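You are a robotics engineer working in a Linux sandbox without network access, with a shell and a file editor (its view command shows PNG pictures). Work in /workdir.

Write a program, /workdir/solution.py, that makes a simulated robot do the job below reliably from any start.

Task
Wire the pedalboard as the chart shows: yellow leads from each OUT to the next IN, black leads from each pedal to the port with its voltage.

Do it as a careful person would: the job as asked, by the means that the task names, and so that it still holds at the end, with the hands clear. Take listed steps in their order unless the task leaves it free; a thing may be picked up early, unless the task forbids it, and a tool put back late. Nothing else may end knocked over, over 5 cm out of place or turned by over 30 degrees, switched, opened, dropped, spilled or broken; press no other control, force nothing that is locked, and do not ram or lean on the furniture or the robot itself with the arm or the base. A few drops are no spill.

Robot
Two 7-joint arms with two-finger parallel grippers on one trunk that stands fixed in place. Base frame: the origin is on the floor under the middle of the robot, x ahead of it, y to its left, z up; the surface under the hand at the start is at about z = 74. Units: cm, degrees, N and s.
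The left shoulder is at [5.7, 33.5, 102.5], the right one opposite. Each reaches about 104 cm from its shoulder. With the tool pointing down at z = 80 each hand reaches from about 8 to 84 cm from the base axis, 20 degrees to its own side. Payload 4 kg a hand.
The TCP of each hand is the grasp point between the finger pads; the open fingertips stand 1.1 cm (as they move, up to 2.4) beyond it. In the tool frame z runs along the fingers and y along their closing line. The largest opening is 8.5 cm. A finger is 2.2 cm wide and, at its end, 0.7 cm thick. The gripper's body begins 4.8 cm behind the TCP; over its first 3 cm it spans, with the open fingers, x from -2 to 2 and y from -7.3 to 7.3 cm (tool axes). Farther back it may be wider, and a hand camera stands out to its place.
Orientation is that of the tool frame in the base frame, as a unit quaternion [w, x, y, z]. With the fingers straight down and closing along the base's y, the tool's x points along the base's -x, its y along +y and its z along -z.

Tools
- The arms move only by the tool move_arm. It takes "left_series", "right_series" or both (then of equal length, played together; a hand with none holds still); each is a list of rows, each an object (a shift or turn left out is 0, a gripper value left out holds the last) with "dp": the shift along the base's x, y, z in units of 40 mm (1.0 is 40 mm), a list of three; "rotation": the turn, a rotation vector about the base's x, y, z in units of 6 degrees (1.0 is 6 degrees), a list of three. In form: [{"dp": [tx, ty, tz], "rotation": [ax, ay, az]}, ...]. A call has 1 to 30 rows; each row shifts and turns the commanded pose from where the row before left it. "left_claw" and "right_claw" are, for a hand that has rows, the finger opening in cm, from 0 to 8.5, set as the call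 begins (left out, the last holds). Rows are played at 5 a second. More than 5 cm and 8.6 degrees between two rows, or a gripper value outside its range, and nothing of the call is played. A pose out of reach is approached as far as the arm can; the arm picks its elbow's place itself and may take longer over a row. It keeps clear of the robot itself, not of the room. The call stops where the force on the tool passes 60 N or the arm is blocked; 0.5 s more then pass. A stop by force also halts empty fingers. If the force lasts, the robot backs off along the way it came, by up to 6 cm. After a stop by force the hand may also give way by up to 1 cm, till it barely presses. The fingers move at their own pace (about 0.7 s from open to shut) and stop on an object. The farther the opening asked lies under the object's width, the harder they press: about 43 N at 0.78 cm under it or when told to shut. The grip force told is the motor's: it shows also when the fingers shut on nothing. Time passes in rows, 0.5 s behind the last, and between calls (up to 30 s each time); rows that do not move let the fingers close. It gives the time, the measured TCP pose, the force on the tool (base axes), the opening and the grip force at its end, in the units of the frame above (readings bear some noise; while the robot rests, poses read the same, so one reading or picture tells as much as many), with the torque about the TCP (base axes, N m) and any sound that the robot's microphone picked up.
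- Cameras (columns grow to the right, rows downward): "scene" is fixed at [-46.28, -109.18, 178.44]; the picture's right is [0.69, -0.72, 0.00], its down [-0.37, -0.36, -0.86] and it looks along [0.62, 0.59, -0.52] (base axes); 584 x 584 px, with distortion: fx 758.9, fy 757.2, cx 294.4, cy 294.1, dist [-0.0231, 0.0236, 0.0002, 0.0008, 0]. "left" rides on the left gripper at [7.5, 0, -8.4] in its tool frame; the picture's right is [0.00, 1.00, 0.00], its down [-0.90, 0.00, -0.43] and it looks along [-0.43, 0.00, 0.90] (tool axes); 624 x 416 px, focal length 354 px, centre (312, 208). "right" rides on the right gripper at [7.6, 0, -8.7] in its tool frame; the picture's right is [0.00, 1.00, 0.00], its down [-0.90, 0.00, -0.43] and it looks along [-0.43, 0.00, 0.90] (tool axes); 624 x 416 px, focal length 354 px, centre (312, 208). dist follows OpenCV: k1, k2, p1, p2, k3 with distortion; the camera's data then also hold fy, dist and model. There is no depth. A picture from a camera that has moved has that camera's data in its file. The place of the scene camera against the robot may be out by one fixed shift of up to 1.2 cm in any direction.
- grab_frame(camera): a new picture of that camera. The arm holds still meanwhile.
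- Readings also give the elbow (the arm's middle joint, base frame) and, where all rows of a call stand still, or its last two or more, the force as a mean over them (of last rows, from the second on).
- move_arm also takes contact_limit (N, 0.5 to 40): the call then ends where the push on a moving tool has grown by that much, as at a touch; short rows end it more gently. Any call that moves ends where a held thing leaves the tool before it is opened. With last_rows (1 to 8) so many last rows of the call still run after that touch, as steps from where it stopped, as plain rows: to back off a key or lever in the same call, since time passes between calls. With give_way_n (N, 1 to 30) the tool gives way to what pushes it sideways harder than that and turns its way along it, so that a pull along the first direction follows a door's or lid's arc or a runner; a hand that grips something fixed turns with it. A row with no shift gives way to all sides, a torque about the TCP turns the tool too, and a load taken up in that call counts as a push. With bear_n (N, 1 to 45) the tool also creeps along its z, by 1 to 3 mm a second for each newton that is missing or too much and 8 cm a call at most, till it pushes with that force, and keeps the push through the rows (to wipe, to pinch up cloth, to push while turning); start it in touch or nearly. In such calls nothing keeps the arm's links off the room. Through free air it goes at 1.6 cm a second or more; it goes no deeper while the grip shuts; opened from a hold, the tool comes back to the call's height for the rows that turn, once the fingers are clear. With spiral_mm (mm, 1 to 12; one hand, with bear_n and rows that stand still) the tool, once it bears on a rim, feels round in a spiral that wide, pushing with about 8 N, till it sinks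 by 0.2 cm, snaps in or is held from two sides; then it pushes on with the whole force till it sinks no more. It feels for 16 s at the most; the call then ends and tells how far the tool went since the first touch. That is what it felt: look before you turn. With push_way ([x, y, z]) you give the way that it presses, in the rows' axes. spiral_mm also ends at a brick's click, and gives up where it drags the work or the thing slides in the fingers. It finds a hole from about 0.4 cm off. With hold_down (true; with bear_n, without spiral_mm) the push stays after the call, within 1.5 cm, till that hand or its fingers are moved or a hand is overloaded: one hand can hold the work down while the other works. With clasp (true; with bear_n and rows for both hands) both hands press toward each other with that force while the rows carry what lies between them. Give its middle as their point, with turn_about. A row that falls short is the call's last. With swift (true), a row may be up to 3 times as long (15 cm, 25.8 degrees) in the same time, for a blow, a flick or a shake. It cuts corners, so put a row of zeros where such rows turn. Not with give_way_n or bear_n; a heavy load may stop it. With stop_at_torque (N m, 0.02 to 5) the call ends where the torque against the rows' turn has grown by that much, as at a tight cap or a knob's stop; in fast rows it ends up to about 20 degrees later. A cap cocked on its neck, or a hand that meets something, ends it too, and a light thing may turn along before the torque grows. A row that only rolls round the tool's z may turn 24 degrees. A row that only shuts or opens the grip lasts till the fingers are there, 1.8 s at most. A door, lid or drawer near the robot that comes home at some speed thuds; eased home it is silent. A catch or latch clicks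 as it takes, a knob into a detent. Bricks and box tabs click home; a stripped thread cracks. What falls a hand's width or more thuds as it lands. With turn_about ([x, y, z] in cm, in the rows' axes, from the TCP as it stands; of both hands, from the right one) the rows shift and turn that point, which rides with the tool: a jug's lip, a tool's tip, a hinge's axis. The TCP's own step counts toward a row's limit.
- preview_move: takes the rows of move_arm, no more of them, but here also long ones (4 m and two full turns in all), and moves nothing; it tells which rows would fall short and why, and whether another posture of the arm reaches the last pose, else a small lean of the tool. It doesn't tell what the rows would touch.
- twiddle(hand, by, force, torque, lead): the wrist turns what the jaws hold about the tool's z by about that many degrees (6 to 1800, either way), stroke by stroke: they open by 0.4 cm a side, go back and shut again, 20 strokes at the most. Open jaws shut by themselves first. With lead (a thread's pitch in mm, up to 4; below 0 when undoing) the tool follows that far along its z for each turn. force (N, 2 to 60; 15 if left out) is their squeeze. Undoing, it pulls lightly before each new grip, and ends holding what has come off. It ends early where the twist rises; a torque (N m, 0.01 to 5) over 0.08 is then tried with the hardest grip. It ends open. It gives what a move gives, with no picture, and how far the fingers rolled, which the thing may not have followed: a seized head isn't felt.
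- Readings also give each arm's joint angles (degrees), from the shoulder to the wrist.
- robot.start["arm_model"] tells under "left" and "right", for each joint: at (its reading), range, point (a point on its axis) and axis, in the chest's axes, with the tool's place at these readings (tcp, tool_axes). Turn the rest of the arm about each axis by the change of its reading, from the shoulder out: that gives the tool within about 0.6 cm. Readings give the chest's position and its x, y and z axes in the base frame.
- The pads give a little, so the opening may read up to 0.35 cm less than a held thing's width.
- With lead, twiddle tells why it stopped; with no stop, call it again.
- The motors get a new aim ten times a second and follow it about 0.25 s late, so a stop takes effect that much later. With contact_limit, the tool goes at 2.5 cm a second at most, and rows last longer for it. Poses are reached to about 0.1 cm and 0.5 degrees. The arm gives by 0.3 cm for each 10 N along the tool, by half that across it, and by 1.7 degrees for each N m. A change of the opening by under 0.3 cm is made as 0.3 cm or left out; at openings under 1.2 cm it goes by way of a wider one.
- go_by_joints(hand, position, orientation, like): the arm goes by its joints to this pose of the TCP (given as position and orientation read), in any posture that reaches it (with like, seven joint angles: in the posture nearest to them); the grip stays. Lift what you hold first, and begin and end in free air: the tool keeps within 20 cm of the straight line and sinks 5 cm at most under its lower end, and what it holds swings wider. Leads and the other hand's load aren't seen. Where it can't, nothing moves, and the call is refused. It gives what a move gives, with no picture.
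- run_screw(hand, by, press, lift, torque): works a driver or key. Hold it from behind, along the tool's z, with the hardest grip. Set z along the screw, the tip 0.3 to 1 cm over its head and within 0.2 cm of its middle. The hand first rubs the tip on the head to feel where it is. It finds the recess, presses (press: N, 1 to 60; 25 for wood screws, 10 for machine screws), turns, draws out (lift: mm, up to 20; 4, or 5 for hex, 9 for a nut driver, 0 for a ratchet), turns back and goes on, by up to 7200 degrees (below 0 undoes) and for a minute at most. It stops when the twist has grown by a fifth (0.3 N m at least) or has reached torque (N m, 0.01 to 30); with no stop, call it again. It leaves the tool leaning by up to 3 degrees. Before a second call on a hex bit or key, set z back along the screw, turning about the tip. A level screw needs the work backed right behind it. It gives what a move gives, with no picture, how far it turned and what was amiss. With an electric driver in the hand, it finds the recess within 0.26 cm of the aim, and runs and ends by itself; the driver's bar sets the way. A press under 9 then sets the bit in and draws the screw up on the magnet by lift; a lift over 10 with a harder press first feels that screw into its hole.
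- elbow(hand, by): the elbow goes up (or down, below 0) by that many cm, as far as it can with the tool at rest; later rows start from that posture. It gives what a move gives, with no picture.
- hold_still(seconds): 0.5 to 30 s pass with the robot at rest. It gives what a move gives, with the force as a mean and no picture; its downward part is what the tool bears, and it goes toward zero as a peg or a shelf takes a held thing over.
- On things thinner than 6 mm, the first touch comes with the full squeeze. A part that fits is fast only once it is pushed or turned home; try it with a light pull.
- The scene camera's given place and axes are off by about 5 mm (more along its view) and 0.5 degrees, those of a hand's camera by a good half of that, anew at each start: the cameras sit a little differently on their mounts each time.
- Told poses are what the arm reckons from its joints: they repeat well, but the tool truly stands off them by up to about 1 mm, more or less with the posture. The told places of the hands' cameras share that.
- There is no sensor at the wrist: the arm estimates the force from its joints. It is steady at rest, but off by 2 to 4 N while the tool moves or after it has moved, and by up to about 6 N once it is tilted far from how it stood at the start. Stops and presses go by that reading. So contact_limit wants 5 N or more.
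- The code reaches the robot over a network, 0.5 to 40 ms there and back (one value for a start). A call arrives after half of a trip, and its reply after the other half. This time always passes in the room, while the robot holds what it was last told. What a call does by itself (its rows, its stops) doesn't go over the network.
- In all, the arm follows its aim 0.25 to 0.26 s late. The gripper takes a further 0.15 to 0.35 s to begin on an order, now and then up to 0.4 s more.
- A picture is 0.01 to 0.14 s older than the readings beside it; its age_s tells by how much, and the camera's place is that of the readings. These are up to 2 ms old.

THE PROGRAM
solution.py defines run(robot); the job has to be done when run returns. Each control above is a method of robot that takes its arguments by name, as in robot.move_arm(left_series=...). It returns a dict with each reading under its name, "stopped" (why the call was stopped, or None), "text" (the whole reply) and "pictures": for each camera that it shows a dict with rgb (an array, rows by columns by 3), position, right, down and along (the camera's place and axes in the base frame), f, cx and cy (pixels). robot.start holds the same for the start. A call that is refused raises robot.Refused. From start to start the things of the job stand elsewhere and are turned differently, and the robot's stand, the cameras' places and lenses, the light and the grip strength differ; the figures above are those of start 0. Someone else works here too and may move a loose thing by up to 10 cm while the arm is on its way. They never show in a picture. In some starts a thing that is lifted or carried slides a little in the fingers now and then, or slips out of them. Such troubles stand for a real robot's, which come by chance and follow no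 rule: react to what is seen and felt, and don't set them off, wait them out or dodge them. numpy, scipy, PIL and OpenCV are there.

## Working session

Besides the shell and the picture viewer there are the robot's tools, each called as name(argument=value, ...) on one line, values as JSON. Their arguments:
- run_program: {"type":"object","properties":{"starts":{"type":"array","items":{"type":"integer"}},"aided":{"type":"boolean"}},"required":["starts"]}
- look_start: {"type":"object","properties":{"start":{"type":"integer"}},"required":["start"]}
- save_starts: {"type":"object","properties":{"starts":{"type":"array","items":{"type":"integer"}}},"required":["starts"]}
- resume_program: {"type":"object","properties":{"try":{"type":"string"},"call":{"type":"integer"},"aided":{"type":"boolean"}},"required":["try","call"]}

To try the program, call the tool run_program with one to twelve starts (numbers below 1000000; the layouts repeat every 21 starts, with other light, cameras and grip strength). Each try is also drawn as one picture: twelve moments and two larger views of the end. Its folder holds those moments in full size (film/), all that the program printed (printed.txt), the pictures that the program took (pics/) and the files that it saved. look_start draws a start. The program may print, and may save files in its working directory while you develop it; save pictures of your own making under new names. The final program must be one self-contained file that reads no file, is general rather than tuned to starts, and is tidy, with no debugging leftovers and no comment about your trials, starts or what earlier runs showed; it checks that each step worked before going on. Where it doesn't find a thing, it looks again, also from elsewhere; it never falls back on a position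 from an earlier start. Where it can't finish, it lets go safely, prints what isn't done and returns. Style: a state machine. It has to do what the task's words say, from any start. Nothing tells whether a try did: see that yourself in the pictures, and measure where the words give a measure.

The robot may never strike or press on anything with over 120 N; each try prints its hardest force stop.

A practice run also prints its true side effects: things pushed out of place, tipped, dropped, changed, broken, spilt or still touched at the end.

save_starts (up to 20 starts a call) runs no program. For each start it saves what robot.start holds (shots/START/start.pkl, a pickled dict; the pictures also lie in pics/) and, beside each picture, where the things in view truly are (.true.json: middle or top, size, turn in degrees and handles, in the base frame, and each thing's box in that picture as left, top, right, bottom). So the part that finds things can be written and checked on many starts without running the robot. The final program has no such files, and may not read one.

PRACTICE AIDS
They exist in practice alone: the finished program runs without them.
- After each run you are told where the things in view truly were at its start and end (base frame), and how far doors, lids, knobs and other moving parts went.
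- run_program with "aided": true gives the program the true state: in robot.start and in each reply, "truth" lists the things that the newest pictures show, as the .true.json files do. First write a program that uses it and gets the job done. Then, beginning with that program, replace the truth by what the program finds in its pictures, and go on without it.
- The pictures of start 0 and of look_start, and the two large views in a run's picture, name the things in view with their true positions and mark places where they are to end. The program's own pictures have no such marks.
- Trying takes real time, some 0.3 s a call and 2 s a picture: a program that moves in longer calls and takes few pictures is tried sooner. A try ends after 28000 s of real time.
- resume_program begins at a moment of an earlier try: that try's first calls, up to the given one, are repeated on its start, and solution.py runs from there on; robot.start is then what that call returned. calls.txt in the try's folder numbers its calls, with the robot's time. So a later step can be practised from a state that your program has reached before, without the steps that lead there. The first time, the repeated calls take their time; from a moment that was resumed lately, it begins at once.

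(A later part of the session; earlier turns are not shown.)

```bash
cd /workdir; cat src/e_leads.py
```

```text
# ---------------------------------------------------------------- the leads

BODY, RELIEF = 3.1, 1.0             # lengths of a plug's body and of the sleeve behind it


@dataclass(frozen=True)
class Kind:
    """A kind of lead."""
    name: str
    tip: float                      # length of the metal tip
    radius: float
    sleeve_radius: float
    cable_radius: float
    cable_length: float


PATCH = Kind("yellow", 3.0, 0.7, 0.48, 0.27, 28.5)
POWER = Kind("black", 0.9, 0.55, 0.38, 0.175, 32.8)
KINDS = (PATCH, POWER)


@dataclass(frozen=True, eq=False)
class Piece:
    """A short straight piece of a lead's cable; match tells how well it was seen."""
    kind: Kind
    middle: np.ndarray
    yaw: float
    pitch: float = 0.0
    match: float = 1.0
    socket: Socket = None           # the one that it is in

    EXTENT = (-1.6, 1.6)            # how far along it pictures are compared

    @property
    def radius(self):
        return self.kind.cable_radius

    @property
    def cylinders(self):
        """Radius, back and front of each coloured part."""
        return [(self.radius, -9.0, 9.0)]

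    @cached_property
    def axis(self):
        return heading(self.yaw, self.pitch)

    def at(self, ahead):
        return self.middle + np.multiply.outer(ahead, self.axis)

    def surroundings(self, step):
        """Distances along and across it at which pictures are compared."""
        width = self.radius + 0.6
        return [values.ravel() for values in np.meshgrid(np.arange(*self.EXTENT, step),
                                                         np.linspace(-width, width, round(2 * width / step) + 1))]

    def render(self, eye, rays, blur):
        """How much of each ray from an eye it covers."""
        offset, slope = eye - self.middle, rays @ self.axis
        sine = np.sqrt(np.maximum(1 - slope ** 2, 1e-4))
        aside = np.abs(rays @ np.cross(self.axis, offset)) / sine
        along = (offset @ self.axis - (rays @ offset) * slope) / sine ** 2
        depth = -np.inf
        for radius, back, front in self.cylinders:
            bulge = np.sqrt(np.maximum(radius ** 2 - aside ** 2, 1e-4)) * np.abs(slope)
            depth = np.maximum(depth, np.minimum(radius - aside, np.minimum(front - along, along - back) * sine + bulge))
        return 0.5 + 0.5 * np.tanh(depth / blur)


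@dataclass(frozen=True, eq=False)
class Plug(Piece):
    """A plug, by the middle of its body."""

    EXTENT = (-3.3, 2.7)

    @classmethod
    def seated(cls, kind, socket, short=0.0, yaw=0.0):
        """A plug in a socket, so far short of home; one that is barely in droops."""
        pitch = np.interp(short, [1.2, 1.6, 1.9], [0.0, 1.5, 5.0])
        return cls(kind, socket.mouth - (BODY / 2 + short) * heading(yaw, pitch), yaw, pitch, socket=socket)

    @property
    def radius(self):
        return self.kind.radius

    @property
    def cylinders(self):
        return [(self.radius, -BODY / 2, BODY / 2), (self.kind.sleeve_radius - 0.04, -BODY / 2 - RELIEF / 2, 0.0),
                (self.kind.sleeve_radius - 0.11, -BODY / 2 - RELIEF, 0.0), (self.kind.cable_radius, -9.0, 0.0)]

    @property
    def tip(self):
        return self.at(BODY / 2 + self.kind.tip)

    @property
    def rear(self):
        return self.at(-BODY / 2 - RELIEF)


@dataclass(eq=False)
class Lead:
    """A cable's course, in steps of 1 cm from its first plug to its second; an unseen plug has no match."""
    kind: Kind
    plugs: list
    course: np.ndarray

    @property
    def sockets(self):
        return {plug.socket for plug in self.plugs} - {None}

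    @cached_property
    def beads(self):
        """Balls that make up the lead: rows of u, v, h and radius."""
        kind, cable = self.kind, np.vstack([self.course, (self.course[1:] + self.course[:-1]) / 2])
        parts = [(cable, kind.cable_radius)]
        for plug in self.plugs:
            parts += [(plug.at(np.linspace(-1.3, 1.3, 6)), kind.radius), (plug.at(np.array([-2.0])), kind.sleeve_radius),
                      (np.linspace(plug.at(1.8), plug.tip, 5), 0.3)]
        return np.vstack([np.insert(points, 3, radius, axis=1) for points, radius in parts])

    def far_plug(self, plug):
        return self.plugs[plug is self.plugs[0]]

    def outer_plug(self, side):
        """The plug that lies farther left (side above 0) or right."""
        return max(self.plugs, key=lambda plug: side * plug.middle[1])

    def pieces(self, plug):
        """What a hand might take to move a plug: pairs of a piece and how far it is behind that plug."""
        course = self.course if plug is self.plugs[0] else self.course[::-1]
        pieces = [(Piece(self.kind, course[step], bearing(course[step - 1] - course[step + 1])), step + BODY / 2 + RELIEF)
                  for step in range(2, len(course) - 2, 2)]
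        far = self.far_plug(plug)
        return pieces + [(end, gap(end.middle, plug.middle)) for end in (plug, far) if end.match and not end.socket]


# ---------------------------------------------------------------- seeing the leads

BLIND_COST = 0.8                    # for a cm of cable that a picture can't show


def likeness(model, seen, weight, across):
    """How well what is seen (last axis) correlates with a model; something along one flank is partly forgiven."""
    best = 0.0
    for flank, price in ((0.0, 0.0), (1.0, 0.07), (-1.0, 0.07)):
        share = weight * ((across * flank <= 0) | (model > 0.5))
        share = share / (share.sum(-1, keepdims=True) + 1e-6)
        a, b = (values - (share * values).sum(-1, keepdims=True) for values in (model, seen))
        spread = np.sqrt((share * a * a).sum(-1) * ((share * b * b).sum(-1) + 0.002) + 1e-9)
        best = np.maximum(best, (share * a * b).sum(-1) / spread - price)
    return best * ((weight * model).sum(-1) > 0.65 * model.sum())


class TopView:
    """A picture laid flat on the table, with maps of how much each spot looks like each kind of lead."""
    HEIGHT = 0.4

    def __init__(self, picture, board, middle, half_size, cell=0.1):
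        self.picture, self.cell = picture, cell
        self.corner = np.array([middle[0] - half_size[0], middle[1] - half_size[1], self.HEIGHT])
        self.points = grid(self.corner, cell * INWARD, cell * LEFTWARD, *(int(2 * half / cell) for half in half_size))
        rgb = picture.sample(picture.rgb, self.points) + 1.0
        hidden = np.zeros(rgb.shape[:2], np.uint8)
        for low, high in board.boxes:
            corners = self.flatten(np.array(list(itertools.product(*zip(low, high)))))
            cv2.fillConvexPoly(hidden, cv2.convexHull(self.cells(corners).round().astype(np.int32)), 1)
        valid = picture.shows(self.points) & (board.margin(self.points) > 0.3) & (hidden == 0)
        bare = np.where(valid[..., None], rgb, np.median(rgb[valid], axis=0) if valid.any() else 1.0)
        bare = cv2.resize(bare, None, fx=cell / 0.4, fy=cell / 0.4, interpolation=cv2.INTER_AREA)
        bare = cv2.medianBlur(np.clip(bare, 1, 255).astype(np.uint8), 15).astype(np.float32)
        red, _, blue = np.moveaxis(rgb / cv2.resize(cv2.blur(bare, (5, 5)), rgb.shape[1::-1]), -1, 0)
        self.valid = valid.astype(np.float32)
        self.maps = {PATCH: np.clip((red - blue) / np.maximum(red, 0.55) / 0.7, 0, 1) * self.valid,
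                     POWER: np.clip((0.9 - np.maximum(red, blue)) / 0.6, 0, 1) * self.valid}

    def flatten(self, points, height=HEIGHT):
        """Where the camera's rays through points reach a height."""
        eye = self.picture.eye
        return eye + (points - eye) * (eye[2] - np.asarray(height))[..., None] / np.maximum(eye[2] - points[..., 2:], 1.0)

    def cells(self, points):
        return ((points[..., :2] - self.corner[:2]) / self.cell)[..., ::-1]

    def read(self, image, points, outside=0.0):
        """A map's values at flat points, given in rows and columns."""
        return cv2.remap(image, self.cells(points).astype(np.float32), None, cv2.INTER_LINEAR,
                         borderMode=cv2.BORDER_CONSTANT, borderValue=outside)

    def search(self, guess, alongs, asides, turns):
        """The best match of a piece among its shifts and turns, taken to lie on the table."""
        along, across = guess.surroundings(0.2)
        model = replace(guess, middle=np.zeros(3), yaw=0.0, pitch=0.0).render(
            100 * UP, unit(np.stack([along, across, np.full_like(along, -100)], -1)), 0.15)
        ahead, aside, yaws = (values.ravel() for values in np.meshgrid(alongs, asides, guess.yaw + np.asarray(turns)))
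        forward, sideways = heading(yaws), heading(yaws + 90.0)
        middles = self.flatten(guess.middle) + ahead[:, None] * forward + aside[:, None] * sideways
        points = middles[:, None] + along[:, None] * forward[:, None] + across[:, None] * sideways[:, None]
        match = likeness(model, self.read(self.maps[guess.kind], points), self.read(self.valid, points), across)
        best = np.argmax(match - 0.01 * (ahead ** 2 + aside ** 2))
        return replace(guess, middle=self.flatten(middles[best], guess.radius), yaw=yaws[best], pitch=0.0, match=match[best])

    def plugs(self, kind):
        """What looks like loose plugs of a kind, best first."""
        thick = cv2.GaussianBlur(self.maps[kind], (0, 0), 0.4 / self.cell)
        peaks = (thick > 0.5) & (thick == cv2.dilate(thick, np.ones((int(1.2 / self.cell) | 1,) * 2, np.uint8)))
        found, kept = [], []
        for spot in self.points[peaks][np.argsort(-thick[peaks])[:40]]:
            if not any(gap(spot, self.flatten(plug.middle)) < 1.6 and plug.match > 0.92 for plug in found):
                plug = self.search(Plug(kind, spot, 0.0), np.arange(-1.2, 1.3, 0.4), (-0.3, 0.0, 0.3), range(-180, 180, 10))
                if plug.match > 0.6:
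                    found.append(fit_piece(plug, [self], lying=True))
        for plug in sorted(found, key=lambda plug: -plug.match):
            if plug.match > 0.7 and not any(overlap(plug, better) for better in kept):
                kept.append(plug)
        return kept

    def trace(self, plug):
        """Smooth ways along the cable from a plug: for each cm the places, bearings, costs and parents."""
        kind = plug.kind
        sight = np.maximum(self.maps[kind] / (0.7 if kind is PATCH else 0.55), 0.6 * self.maps[KINDS[kind is PATCH]])
        miss = np.where(self.valid, 3.0 * (1 - np.minimum(sight, 1)) ** 2, BLIND_COST).astype(np.float32)
        turns, asides = np.arange(-30.0, 31.0, 6.0), np.linspace(-0.6, 0.6, 7)
        places = self.flatten(plug.rear) + asides[:, None] * heading(plug.yaw + 90.0)
        steps = [(places, np.full(7, plug.yaw + 180.0), (asides / 0.4) ** 2, None)]
        for _ in range(int(kind.cable_length) + 8):
            places, bearings, costs, _ = steps[-1]
            bearings = bearings[:, None] + turns
            ahead = heading(bearings)
            costs = costs[:, None] + (turns / 22.0) ** 2 + sum(
                self.read(miss, places[:, None] + share * ahead, BLIND_COST) for share in (0.5, 1.0)) / 2
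            places, bearings, costs = (places[:, None] + ahead).reshape(-1, 3), bearings.ravel(), costs.ravel()
            order = np.argsort(costs)
            cells = np.floor(np.column_stack([places[order, :2] / 0.25, bearings[order] / 12.0])) @ [1e6, 1e3, 1.0]
            best = order[np.sort(np.unique(cells, return_index=True)[1])[:400]]
            steps.append((places[best], bearings[best], costs[best], best // len(turns)))
        return steps

    def course(self, steps, step, index, plugs):
        """The traced way that ends at a step's state, raised where it runs up to seated plugs."""
        points = []
        for places, _, _, parents in steps[step::-1]:
            points.append(places[index])
            index = index if parents is None else parents[index]
        rise = np.zeros(step + 1)
        for plug, away in zip(plugs, (np.arange(step + 1.0), np.arange(step, -1.0, -1))):
            rise = np.maximum(rise, bool(plug.socket) * np.cos(np.minimum(away, 16.0) * np.pi / 32) ** 2)
        radius = plugs[0].kind.cable_radius
        return self.flatten(np.array(points[::-1]), radius + rise * (SOCKET_H - radius))


def overlap(a, b):
    """Whether two plugs are the same thing seen twice."""
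    return gap(a.at(np.array([-1.0, 0.0, 1.0]))[:, None], b.at(np.array([-1.0, 0.0, 1.0]))).min() < 0.8


def fit_piece(guess, views, lying=False):
    """The piece's pose that best explains the views; a lying piece is taken to be flat on the table."""
    if lying:
        guess = replace(guess, middle=views[0].flatten(guess.middle, guess.radius), pitch=0.0)
    along, across = guess.surroundings(1.2 * views[0].cell)
    around = guess.at(along) + across[:, None] * heading(guess.yaw + 90.0)
    patches = [(view, unit(around - view.picture.eye), view.read(view.maps[guess.kind], view.flatten(around)[None])[0],
                view.read(view.valid, view.flatten(around)[None])[0]) for view in views]

    def pose(values):
        rise, pitch = (0.0, 0.0) if lying else values[4:]
        return replace(guess, middle=guess.middle + [values[1], values[2], rise], yaw=guess.yaw + 10 * values[3],
                       pitch=guess.pitch + 10 * pitch)

    def misfit(values):
        piece = pose(values)
        return np.concatenate([*(((1 + values[0]) * piece.render(view.picture.eye, rays, 1.4 * view.cell) - seen) * weight
                                 for view, rays, seen, weight in patches), 0.1 * values])

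    fitted = pose(least_squares(misfit, np.zeros(4 if lying else 6), loss="cauchy", f_scale=0.3, max_nfev=12).x)
    return replace(fitted, match=min(likeness(fitted.render(view.picture.eye, rays, 1.4 * view.cell), seen, weight, across)
                                     for view, rays, seen, weight in patches))


def plug_in(view, kind, socket):
    """How well a view shows a plug's rear end before a socket, and how far short of home that plug is."""
    points = grid(socket.mouth + 1.3 * LEFTWARD, -0.1 * INWARD, -0.1 * LEFTWARD, 80, 27)
    seen, shown = (view.read(image, view.flatten(points)) for image in (view.maps[kind], view.valid))
    points, seen = points[shown > 0.99], seen[shown > 0.99]
    rays, fits = unit(points - view.picture.eye), [(0.0, 0.0)]
    for short, yaw in itertools.product(np.arange(-0.3, kind.tip, 0.1), np.arange(-6.0, 6.1, 1.5)):
        plug = Plug.seated(kind, socket, short, yaw)
        near = np.abs(points[:, 0] - plug.at(-BODY / 2)[0]) < 1.5
        if near.sum() > 400:
            fits.append((likeness(plug.render(view.picture.eye, rays[near], 0.08), seen[near], np.ones(near.sum()),
                                  points[near, 1] - socket.v), short))
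    return max(fits)


def triangulate(views, pieces):
    """A piece that was found flat in each of two views, at the height where both agree."""
    heights = np.arange(pieces[0].radius, 7.0, 0.1)
    first, second = (view.flatten(piece.middle, heights) for view, piece in zip(views, pieces))
    best = np.abs((first - second) @ heading(pieces[1].yaw + 90.0)).argmin()
    return replace(pieces[1], middle=second[best])


def join(view, steps, start, end):
    """The cheapest traced way from one plug to another: its cost, step and state."""
    seated = bool(start.socket) + bool(end.socket)
    length, spread = start.kind.cable_length + 1.5 * seated, 1.2 + seated
    goal, best = view.flatten(end.rear), (np.inf, 0, 0)
    for step in range(int(length - 3 * spread), len(steps)):
        places, bearings, costs, _ = steps[step]
        offset = goal - places
        ahead = np.clip(offset @ end.axis, -0.5, 0.5)
        total = (costs + (gap(offset, ahead[:, None] * end.axis) / (0.5 if end.socket else 0.35)) ** 2
                 + (wrap(bearings - end.yaw) / 25.0) ** 2 + ((step + ahead - length) / spread) ** 2)
        best = min(best, (total.min(), step, total.argmin()))
    return best


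def find_leads(views, kind, seated, partners):
    """The leads of a kind; seated lists its plugs that are in sockets, partners the sockets meant to share a lead."""
    sightings = [(plug.match - 0.004 * gap(plug.middle, view.picture.eye), plug)
                 for view in views for plug in view.plugs(kind)]
    plugs = list(seated)
    for _, plug in sorted(sightings, key=lambda sighting: -sighting[0]):
        if len(plugs) < 9 and not any(overlap(plug, known) for known in plugs):
            plugs.append(plug)
    traces = {(plug, view): view.trace(plug) for plug in plugs for view in views if view.picture.shows(plug.rear)}

    def worth(plug):
        return 30.0 if plug.socket else 20.0 + 80.0 * (plug.match - 0.9)

    options = []
    for a, b in itertools.combinations(plugs, 2):
        ways = [(*join(view, steps, start, end), view, start, end)
                for (plug, view), steps in traces.items() for start, end in ((a, b), (b, a)) if plug is start]
        if ways:
            cost, step, index, view, start, end = min(ways, key=lambda way: way[0])
            cost -= worth(a) + worth(b) + 12.0 * ({a.socket, b.socket} in partners)
            options.append((cost, Lead(kind, [start, end], view.course(traces[start, view], step, index, [start, end]))))
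    for (plug, view), steps in traces.items():
        step = int(kind.cable_length)
        course = view.course(steps, step, 0, [plug])
        yaw = bearing(course[-1] - course[-3])
        unseen = Plug(kind, course[-1] + (RELIEF + BODY / 2) * heading(yaw), yaw, match=0.0)
        options.append((steps[step][2][0] + 6.0 - worth(plug), Lead(kind, [plug, unseen], course)))
    options = sorted((option for option in options if option[0] < 0), key=lambda option: option[0])[:30]
    best_cost, best = 0.0, []
    for chosen in itertools.chain.from_iterable(itertools.combinations(options, count) for count in (1, 2, 3)):
        used = [plug for _, lead in chosen for plug in lead.plugs]
        cost = sum(cost for cost, _ in chosen)
        if cost < best_cost and len(set(used)) == len(used):
            best_cost, best = cost, [lead for _, lead in chosen]
    return best
```

```bash
cd /workdir; cat src/f_plan.py
```

```text
# ---------------------------------------------------------------- holding and carrying

FINGERTIP, FINGER_HALF_WIDTH = 2.38, 1.1    # beyond the TCP with the fingers nearly shut; across their closing line
TABLE_GAP = 0.08                    # left under the fingertips
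BITE = 0.65                         # the most that the fingertips reach past a piece's axis
CARRY_H, LAY_H = 6.0, 1.5


def hand_gap(pose, opening, points):
    """How far points are from the hand and its camera."""
    local = (points - pose.place) @ pose.axes
    x, y, z = np.abs(local[:, 0]), np.abs(local[:, 1]), local[:, 2]
    half = opening / 2
    thickness = np.interp(z, [-7.8, -6.6, -2.0, -1.4], [3.75, 2.0, 2.0, FINGER_HALF_WIDTH])
    width = np.interp(z, [-10.0, -8.4, -6.6, -2.7, -1.4, FINGERTIP],
                      [3.75, 5.0, 6.3 + 0.12 * opening, half + 3.1, half + 1.4, half + 0.8])
    outside = np.linalg.norm(np.maximum([x - thickness, y - width, z - FINGERTIP], 0.0), axis=0)
    return np.minimum(outside, np.linalg.norm(local - CAMERA_PLACE, axis=1) - 3.2)


@dataclass(frozen=True, eq=False)
class Hold:
    """How a hand takes a piece: tilt is the hand's when the piece is level; a half turn puts the camera ahead of it."""
    hand: str
    piece: Piece
    tilt: float
    turn: float = 0.0
    roll: float = 0.0

    @property
    def opening(self):
        return max(2 * self.piece.radius + 0.9, 1.4)

    @cached_property
    def lean(self):
        pitch = -self.piece.pitch if self.turn else self.piece.pitch
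        return Pose(np.zeros(3), self.piece.yaw + self.turn, self.tilt + pitch, self.roll)

    @cached_property
    def bite(self):
        """How far the fingertips' middle can get past the piece's axis."""
        _, tilt, roll = np.abs(np.sin(np.radians(self.lean.angles)))
        lowest = FINGER_HALF_WIDTH * tilt + (self.opening / 2 + 0.75) * roll
        return min(self.piece.middle[2] - lowest - TABLE_GAP, BITE)

    @cached_property
    def pose(self):
        nip = self.piece.at(-0.15) + self.bite * replace(self.lean, tilt=0.0).axes[:, 2]
        return self.lean.shifted(nip - FINGERTIP * self.lean.axes[:, 2])

    def backed_off(self, distance):
        return self.pose.shifted(distance * (0.2 * UP - 0.8 * self.pose.axes[:, 2]))

    def riding(self, point, pose):
        """Where a point of the piece is with the hand at a pose."""
        return pose.place + pose.axes @ ((point - self.pose.place) @ self.pose.axes)

    def placing(self, point, place, lean):
        """The hand's pose, turned like lean, that has a point of the piece at a place."""
        return lean.shifted(place - self.riding(point, lean))

    def carrying(self, middle, yaw):
        """The hand's pose that has the piece level at a place."""
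        return self.placing(self.piece.middle, middle, Pose(np.zeros(3), yaw + self.turn, self.tilt))


@dataclass(frozen=True, eq=False)
class Move:
    """A piece taken and carried through stations (place, yaw): into a socket, or to be laid down at the last."""
    hold: Hold
    stations: list
    socket: Socket = None

    def taking(self, piece):
        return replace(self, hold=replace(self.hold, piece=piece))

    def looks(self, arms):
        """Two poses from which the hand sees the piece, the first from the side."""
        pose = self.hold.pose
        side = np.sign((arms.shoulder(self.hold.hand) - pose.place) @ pose.axes[:, 1]) * pose.axes[:, 1]
        return [self.hold.backed_off(13.0).shifted(7.0 * side), self.hold.backed_off(7.0)]

    def route(self):
        """The hand's poses from the lift on."""
        lift = self.hold.pose.shifted(max(CARRY_H - self.hold.piece.middle[2], 0.0) * UP)
        return [lift] * (not self.hold.piece.socket) + [self.hold.carrying(*station) for station in self.stations]

    def plugged(self, depth):
        """The hand's pose with the plug's tip so deep in the socket."""
        return self.hold.carrying(self.socket.mouth + (depth - self.hold.piece.kind.tip - BODY / 2) * INWARD, 0.0)

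    def laid_down(self):
        return self.hold.carrying(lifted(self.stations[-1][0], LAY_H), self.stations[-1][1])


def trail(tail, *places):
    """Where a stiff lead's far end comes to lie when its other end is drawn straight from place to place."""
    length = gap(tail, places[0])[..., None]
    for start, goal in zip(places, places[1:]):
        way, rod = unit(lifted(goal - start, 0.0) + 1e-6 * INWARD), unit(lifted(tail - start, 0.0))
        behind = -(rod * way).sum(-1, keepdims=True)
        angle = 2 * np.arctan(np.tan(np.arccos(np.clip(behind, -1, 1)) / 2) * np.exp(-gap(goal, start)[..., None] / length))
        tail = goal + length * (np.sin(angle) * unit(rod + behind * way) - np.cos(angle) * way)
    return tail


# ---------------------------------------------------------------- planning

@dataclass(frozen=True)
class Link:
    """Two sockets that one lead is to join."""
    kind: Kind
    left: Socket
    right: Socket

    def __str__(self):
        return f"{self.kind.name} lead between {self.left} and {self.right}"

    @property
    def sockets(self):
        return {self.left, self.right}

    @property
    def middle(self):
        return (self.left.v + self.right.v) / 2

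    @property
    def span(self):
        return self.left.v - self.right.v

    @property
    def half_width(self):
        """Of the part of the table that its loop will cover."""
        return max(self.span / 2 + 1.5, 5.5)

    def covers(self, lead):
        """Whether its loop would come to lie over a lead."""
        depth = BODY + RELIEF + min(2 * self.kind.cable_length / math.pi - self.span / 2, 13.0) + 1.5
        return bool(((lead.beads[:, 0] > -depth) & (np.abs(lead.beads[:, 1] - self.middle) < self.half_width)).any())


def list_links(sockets, chain):
    """The links in working order: the widest patch link, then from left to right, so that no loop traps a lead."""
    ends = [(PATCH, sockets[a, "OUT"], sockets[b, "IN"]) for a, b in zip(chain, chain[1:])]
    ends += [(POWER, sockets[pedal, "power"], sockets[SUPPLY, sockets[pedal, "power"].label]) for pedal in PEDALS]
    links = [Link(kind, *sorted(pair, key=lambda socket: -socket.v)) for kind, *pair in ends]
    first = max(links, key=lambda link: link.span * (link.kind is PATCH))
    return sorted(links, key=lambda link: (link is not first, -link.middle))


SEAT_TILTS = {12.0: 0.0, 20.0: 1.5, 6.0: 2.0, 28.0: 6.0}        # with their costs: a leaning hand has a shallow bite
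RELAY_LEANS = ([(tilt, 0.0) for tilt in (0.0, 12.0, -12.0, 24.0, -24.0, -34.0, -44.0)]
               + [(0.0, roll) for roll in (10.0, -10.0, 17.0, -17.0)])
RELAY_COST = 10.0                   # of a move that seats nothing


class Planner:
    """Proposes moves for the leads as they were last seen; costs are in rough units of trouble."""

    def __init__(self, arms, board, leads, made, setbacks):
        self.arms, self.board, self.leads, self.made, self.setbacks = arms, board, leads, made, setbacks

    def moves(self, links, tidy):
        """Moves that bring on the first of the open links, best first; with tidy, other leads make way first."""
        link, shares = links[0], self.share_out(links)
        for kind in (POWER, PATCH) if tidy else ():
            yield from self.ranked([option for later, lead in shares.items()
                                    if later is not link and lead.kind is kind and not lead.sockets and link.covers(lead)
                                    for option in self.parkings(lead, links[:links.index(later)])], 5)
        if link in shares:
            lead = shares[link]
            plug, socket, side = self.next_plug(lead, link)
            yield from self.ranked([*self.seatings(lead, plug, socket, side), *self.stagings(lead, plug, socket, side)], 20)

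    def ranked(self, options, count):
        """The cheapest few moves that keep clear of the boxes and within reach."""
        moves = (move for cost, move in sorted(options, key=lambda option: option[0]) if cost < np.inf)
        return itertools.islice(filter(self.is_clear, moves), count)

    def path(self, move):
        end = move.plugged(move.hold.piece.kind.tip) if move.socket else move.laid_down()
        return [*move.looks(self.arms), move.hold.pose, *move.route(), end]

    def is_clear(self, move):
        path = self.path(move)
        poses = (a.toward(b, share) for a, b in zip(path, path[1:]) for share in (0.0, 0.25, 0.5, 0.75, 1.0))
        return all(self.arms.within_reach(move.hold.hand, pose)
                   and hand_gap(pose, move.hold.opening, self.board.skin).min() > 0.3 for pose in poses)

    def share_out(self, links):
        """Which lead is to make each link: the one that is in it, else so that the leads move least."""
        shares = {link: lead for link in links for lead in self.leads if lead.sockets & link.sockets}

        def effort(link, lead):
            shift, _ = self.way_out(lead, links[:links.index(link)])
            distance = link.middle - lead.course[:, 1].mean()
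            cramped = self.cramping(lead.outer_plug(shift or distance).middle)
            return abs(shift) + RELAY_COST * bool(shift) + 0.005 * distance ** 2 + 4.0 * cramped

        for kind in KINDS:
            free = [lead for lead in self.leads if lead.kind is kind and not lead.sockets]
            wanting = [link for link in links if link.kind is kind and link not in shares][:len(free)]
            shares.update(zip(wanting, min(itertools.permutations(free, len(wanting)),
                                           key=lambda order: sum(map(effort, wanting, order)))))
        return shares

    def way_out(self, lead, links):
        """How far left a lead must go to be out from under the loops of some links, and past which v."""
        if not any(link.covers(lead) for link in links):
            return 0.0, None
        left = max(link.middle + link.half_width for link in links)
        right = min(link.middle - link.half_width for link in links)
        length, along = gap(*(plug.tip for plug in lead.plugs)), lead.beads[:, 1]
        ways = [(left - along.min(), left)] * bool(left + length < self.board.left + 1.0)
        ways += [(right - along.max(), right)] * bool(right - length > self.board.right - 1.0)
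        return min(ways, key=lambda way: abs(way[0]), default=(0.0, None))

    @staticmethod
    def next_plug(lead, link):
        """The plug to seat next, its socket and the side that this is on; a first plug pulls its lead along."""
        if lead.sockets:
            plug, side = next(plug for plug in lead.plugs if not plug.socket), 1.0 if link.right in lead.sockets else -1.0
        else:
            side = math.copysign(1.0, link.middle - lead.course[:, 1].mean())
            plug = lead.outer_plug(side)
        return plug, link.left if side > 0 else link.right, side

    def others(self, lead):
        return np.vstack([[99.0, 0.0, 0.0, 0.0], *(own.beads for own in self.leads if own is not lead)])

    def trouble(self, hold, lead, socket=None):
        """The cost of a hold: endless if it can't be taken, high if other cables are in the fingers' way."""
        if (not self.arms.within_reach(hold.hand, hold.pose) or self.board.margin(hold.piece.middle) < 0.8
                or hand_gap(hold.pose, hold.opening, self.board.skin).min() < 0.4):
            return np.inf
        beads = self.others(lead)
        room = min((hand_gap(pose, hold.opening, beads[:, :3]) - beads[:, 3]).min()
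                   for pose in (hold.pose, hold.backed_off(2.0), hold.backed_off(4.0)))
        cost = np.interp(room, [-0.15, 0.1, 0.6], [40.0, 6.0, 0.0]) + np.interp(abs(hold.pose.yaw), [100, 170], [0, 6])
        for failed in self.setbacks:
            alike = (failed.hold.hand, failed.hold.tilt) == (hold.hand, hold.tilt)
            cost += (6.0 + 2.0 * alike) * (gap(failed.hold.piece.middle, hold.piece.middle) < 2.5)
            cost += 2.0 * (alike and socket is not None and failed.socket == socket)
        return cost

    def cramping(self, places):
        """How much room a hand lacks between the boxes and plugs that lie at places."""
        to_boxes = np.minimum(self.board.clearance(lifted(places, 6.5)), self.board.clearance(lifted(places, 14.0)) - 1.5)
        return np.maximum(6.5 - to_boxes, 0.0)

    def crowding(self, lead, heads, tails):
        """The cost of laying a lead straight from each head to each tail."""
        beads, shares = self.others(lead), np.linspace(-0.05, 1.05, 23)
        points = heads[:, None] + shares[:, None] * (tails - heads)[:, None]
        room, nearest = cKDTree(beads[:, :2]).query(points[..., :2])
        weight = np.interp(shares, [0.05, 0.1, 0.9, 0.95], [4.0, 0.3, 0.3, 2.0]) + 1.0 * (beads[nearest, 3] > 0.5)
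        cost = (weight * np.maximum(1.0 - room / 3.5, 0.0) ** 2).sum(1)
        for ends, weight in ((heads, 2.0), (tails, 1.0)):
            cost += weight * (self.cramping(ends) + 2.0 * np.maximum(4.0 - self.board.margin(ends), 0.0))
        return cost

    def sweeping(self, lead, start, tail, heads, tails):
        """The cost of shoving other loose leads aside when a lead swings from one line to others."""
        beads = np.vstack([[99.0, 0.0, 0.0, 0.0], *(own.beads for own in self.leads if own is not lead and not own.sockets)])
        sides = []
        for a, b in ((start[None], tail[None]), (heads, tails)):
            share = (beads[:, 1] - a[:, 1:2]) / (b[:, 1:2] - a[:, 1:2] + 1e-6)
            sides.append(np.sign(beads[:, 0] - a[:, :1] - share * (b[:, :1] - a[:, :1])) * (np.abs(share - 0.5) < 0.5))
        return 0.15 * (sides[0] * sides[1] < 0).sum(1)

    def lanes(self):
        return np.arange(self.board.front + 3.0, -6.0, 1.5)

    def strain(self, hand, tilt, socket):
        """The cost of working at a socket with a hand at a tilt; the arm needs reach to spare for rocking a plug."""
        slack = self.arms.slack(hand, socket.mouth + 2.0 * (UP - INWARD), heading(0.0, tilt - 90.0))
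        return SEAT_TILTS[tilt] + np.interp(slack, [1.5, 2.5, 4.5], [20.0, 3.0, 0.0])

    def in_socket(self, plug, pull_out):
        """Moves that push a plug home that is part way in, or else pull it out and lay it down."""
        stations = [(plug.at(-plug.kind.tip - 1.0), 0.0), (np.array([-10.0, plug.middle[1], CARRY_H]), 0.0)]
        return self.ranked([(self.strain(hand, tilt, plug.socket),
                             Move(Hold(hand, plug, tilt), *((stations,) if pull_out else ([], plug.socket))))
                            for hand, tilt in itertools.product(HANDS, SEAT_TILTS)], 6)

    def seatings(self, lead, plug, socket, side):
        """Ways to carry a plug straight into its socket."""
        if not plug.match:
            return
        start, yaw = lifted(plug.middle, CARRY_H), wrap(plug.yaw, 90.0 * side)
        ready = socket.mouth - (BODY / 2 + plug.kind.tip + 1.5) * INWARD
        approach = [(lifted(ready, CARRY_H) - 1.5 * INWARD, 0.0), (ready, 0.0)]
        way = side * (socket.v - start[1])
        routes = []
        if lead.sockets or way < 8.0:
            routes.append((0.0, [(np.array([-12.0, (start[1] + socket.v) / 2, CARRY_H]), yaw / 2)] + approach))
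        else:
            for lane in self.lanes():
                stations = [(np.array([lane, v, CARRY_H]), 90.0 * side)
                            for v in (start[1] + side * min(way - 7.0, 10.0), socket.v - side * 7.0)] + approach
                tail = trail(lead.far_plug(plug).middle, start, *(place for place, _ in stations[:3]))
                head = np.array([-12.0, socket.v, 0.0])
                routes.append((0.3 * self.crowding(lead, head[None], tail[None])[0] + 0.1 * abs(lane + 14.0), stations))
        least = min(cost for cost, _ in routes)
        for hand, tilt in itertools.product(HANDS, SEAT_TILTS):
            hold = Hold(hand, replace(plug, yaw=yaw), tilt)
            trouble = self.trouble(hold, lead, socket) + self.strain(hand, tilt, socket)
            for cost, stations in routes:
                yield trouble + min(cost - least, 5.0), Move(hold, stations, socket)

    def stagings(self, lead, plug, socket, side):
        """Ways to lay a plug where one hand can take it and seat it."""
        def shortfall(spots, yaws, _):
            reached = np.zeros(len(spots), bool)
            for hand, tilt in itertools.product(HANDS, list(SEAT_TILTS)[:2]):
                if self.strain(hand, tilt, socket) < 4.0:
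                    reached |= self.arms.slack(hand, lifted(spots, 2.5), heading(yaws, tilt - 90.0)) > 4.0
            past = side * (spots[:, 1] - socket.v)
            return RELAY_COST + ~reached * (10.0 + 0.5 * np.abs(past)) + 0.5 * np.maximum(past, 0.0) * (not lead.sockets)

        return self.relays(lead, plug, side, shortfall)

    def parkings(self, lead, links):
        """Ways to pull a lead by its outer end out from under the loops of some links."""
        shift, limit = self.way_out(lead, links)
        side, overhang = np.sign(shift), BODY / 2 + lead.kind.tip + 1.5
        if shift:
            yield from self.relays(lead, lead.outer_plug(side), side,
                                   lambda _, __, tails: 3.0 * np.maximum(side * (limit - tails[:, 1]) + overhang, 0.0))

    def relays(self, lead, plug, side, shortfall):
        """Ways to lay a plug down elsewhere, held by itself or its cable; shortfall rates the places."""
        along = np.arange(self.board.right + 3.0, self.board.left - 2.0, 1.5)
        spots = np.stack(np.meshgrid(self.lanes(), along, CARRY_H), -1).reshape(-1, 3)
        start, far = lifted(plug.middle, CARRY_H), lead.far_plug(plug)
        shifts = spots - start
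        run = np.maximum(np.abs(shifts[:, 1:2]) - 12.0, 0.0) * np.sign(shifts[:, 1:2]) * LEFTWARD
        if far.socket:
            tails = np.tile([-10.0, far.socket.v + 3.0 * side, 0.0], (len(spots), 1))
            slack = lead.kind.cable_length - gap(spots, tails)
            costs = np.where((slack > 4.5) & (slack < 14.0), 0.5 * slack - 2.0, np.inf)
        else:
            tails = trail(far.middle, start, spots - run, spots)
            costs = (0.6 * np.maximum(-side * shifts[:, 1], 0.0)
                     + self.sweeping(lead, start, far.middle, spots - run, trail(far.middle, start, spots - run)))
        yaws = wrap(bearing(spots - tails), 90.0 * side)
        costs = costs + shortfall(spots, yaws, tails) + self.crowding(lead, spots, tails) + 0.05 * gap(spots, start)
        costs[np.abs(yaws - 90.0 * side) > 60.0] = np.inf
        for piece, behind in lead.pieces(plug):
            flipped = behind > 0 and isinstance(piece, Plug)
            piece = replace(piece, yaw=wrap(piece.yaw, 90.0 * side * (-1 if flipped else 1)))
            if behind < 9.0:
                facing, places = yaws, spots - behind * heading(yaws)
            else:
                facing, places = np.full(len(spots), piece.yaw), lifted(piece.middle, CARRY_H) + shifts
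            safe = np.minimum(self.board.margin(places), self.board.margin(spots)) > (4.5 if behind else 0.0)
            rated = np.where(safe & (gap(places, piece.middle) > 3.0), costs + self.staleness(lead, places), np.inf)
            for hand, half_turn, (tilt, roll) in itertools.product(HANDS, (0.0, 180.0), RELAY_LEANS):
                hold = Hold(hand, piece, tilt, -math.copysign(half_turn, piece.yaw), roll)
                trouble = self.trouble(hold, lead) if isinstance(piece, Plug) or not roll else np.inf
                if trouble < np.inf:
                    reached = self.arms.slack(hand, lifted(places, 3.0), heading(facing + hold.turn, tilt - 90.0)) > 2.5
                    best = np.where(reached, rated, np.inf).argmin()
                    stations = [(places[best] - run[best], facing[best]), (places[best], facing[best])]
                    awkward = ((0.06 * abs(tilt) + 0.025 * roll ** 2) * (1 + bool(behind)) + bool(half_turn)
                               + 0.5 * behind + (lead.kind is POWER) * max(behind - 9.0, 0.0))
                    yield (rated[best] if reached[best] else np.inf) + trouble + awkward, Move(hold, stations)

    def staleness(self, lead, places):
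        """The cost of laying something down again where the last few moves did, which gets nowhere."""
        return sum(6.0 * (gap(places, move.stations[-1][0]) < 4.5) for move in self.made[-8:]
                   if not move.socket and move.hold.piece.kind is lead.kind)
```

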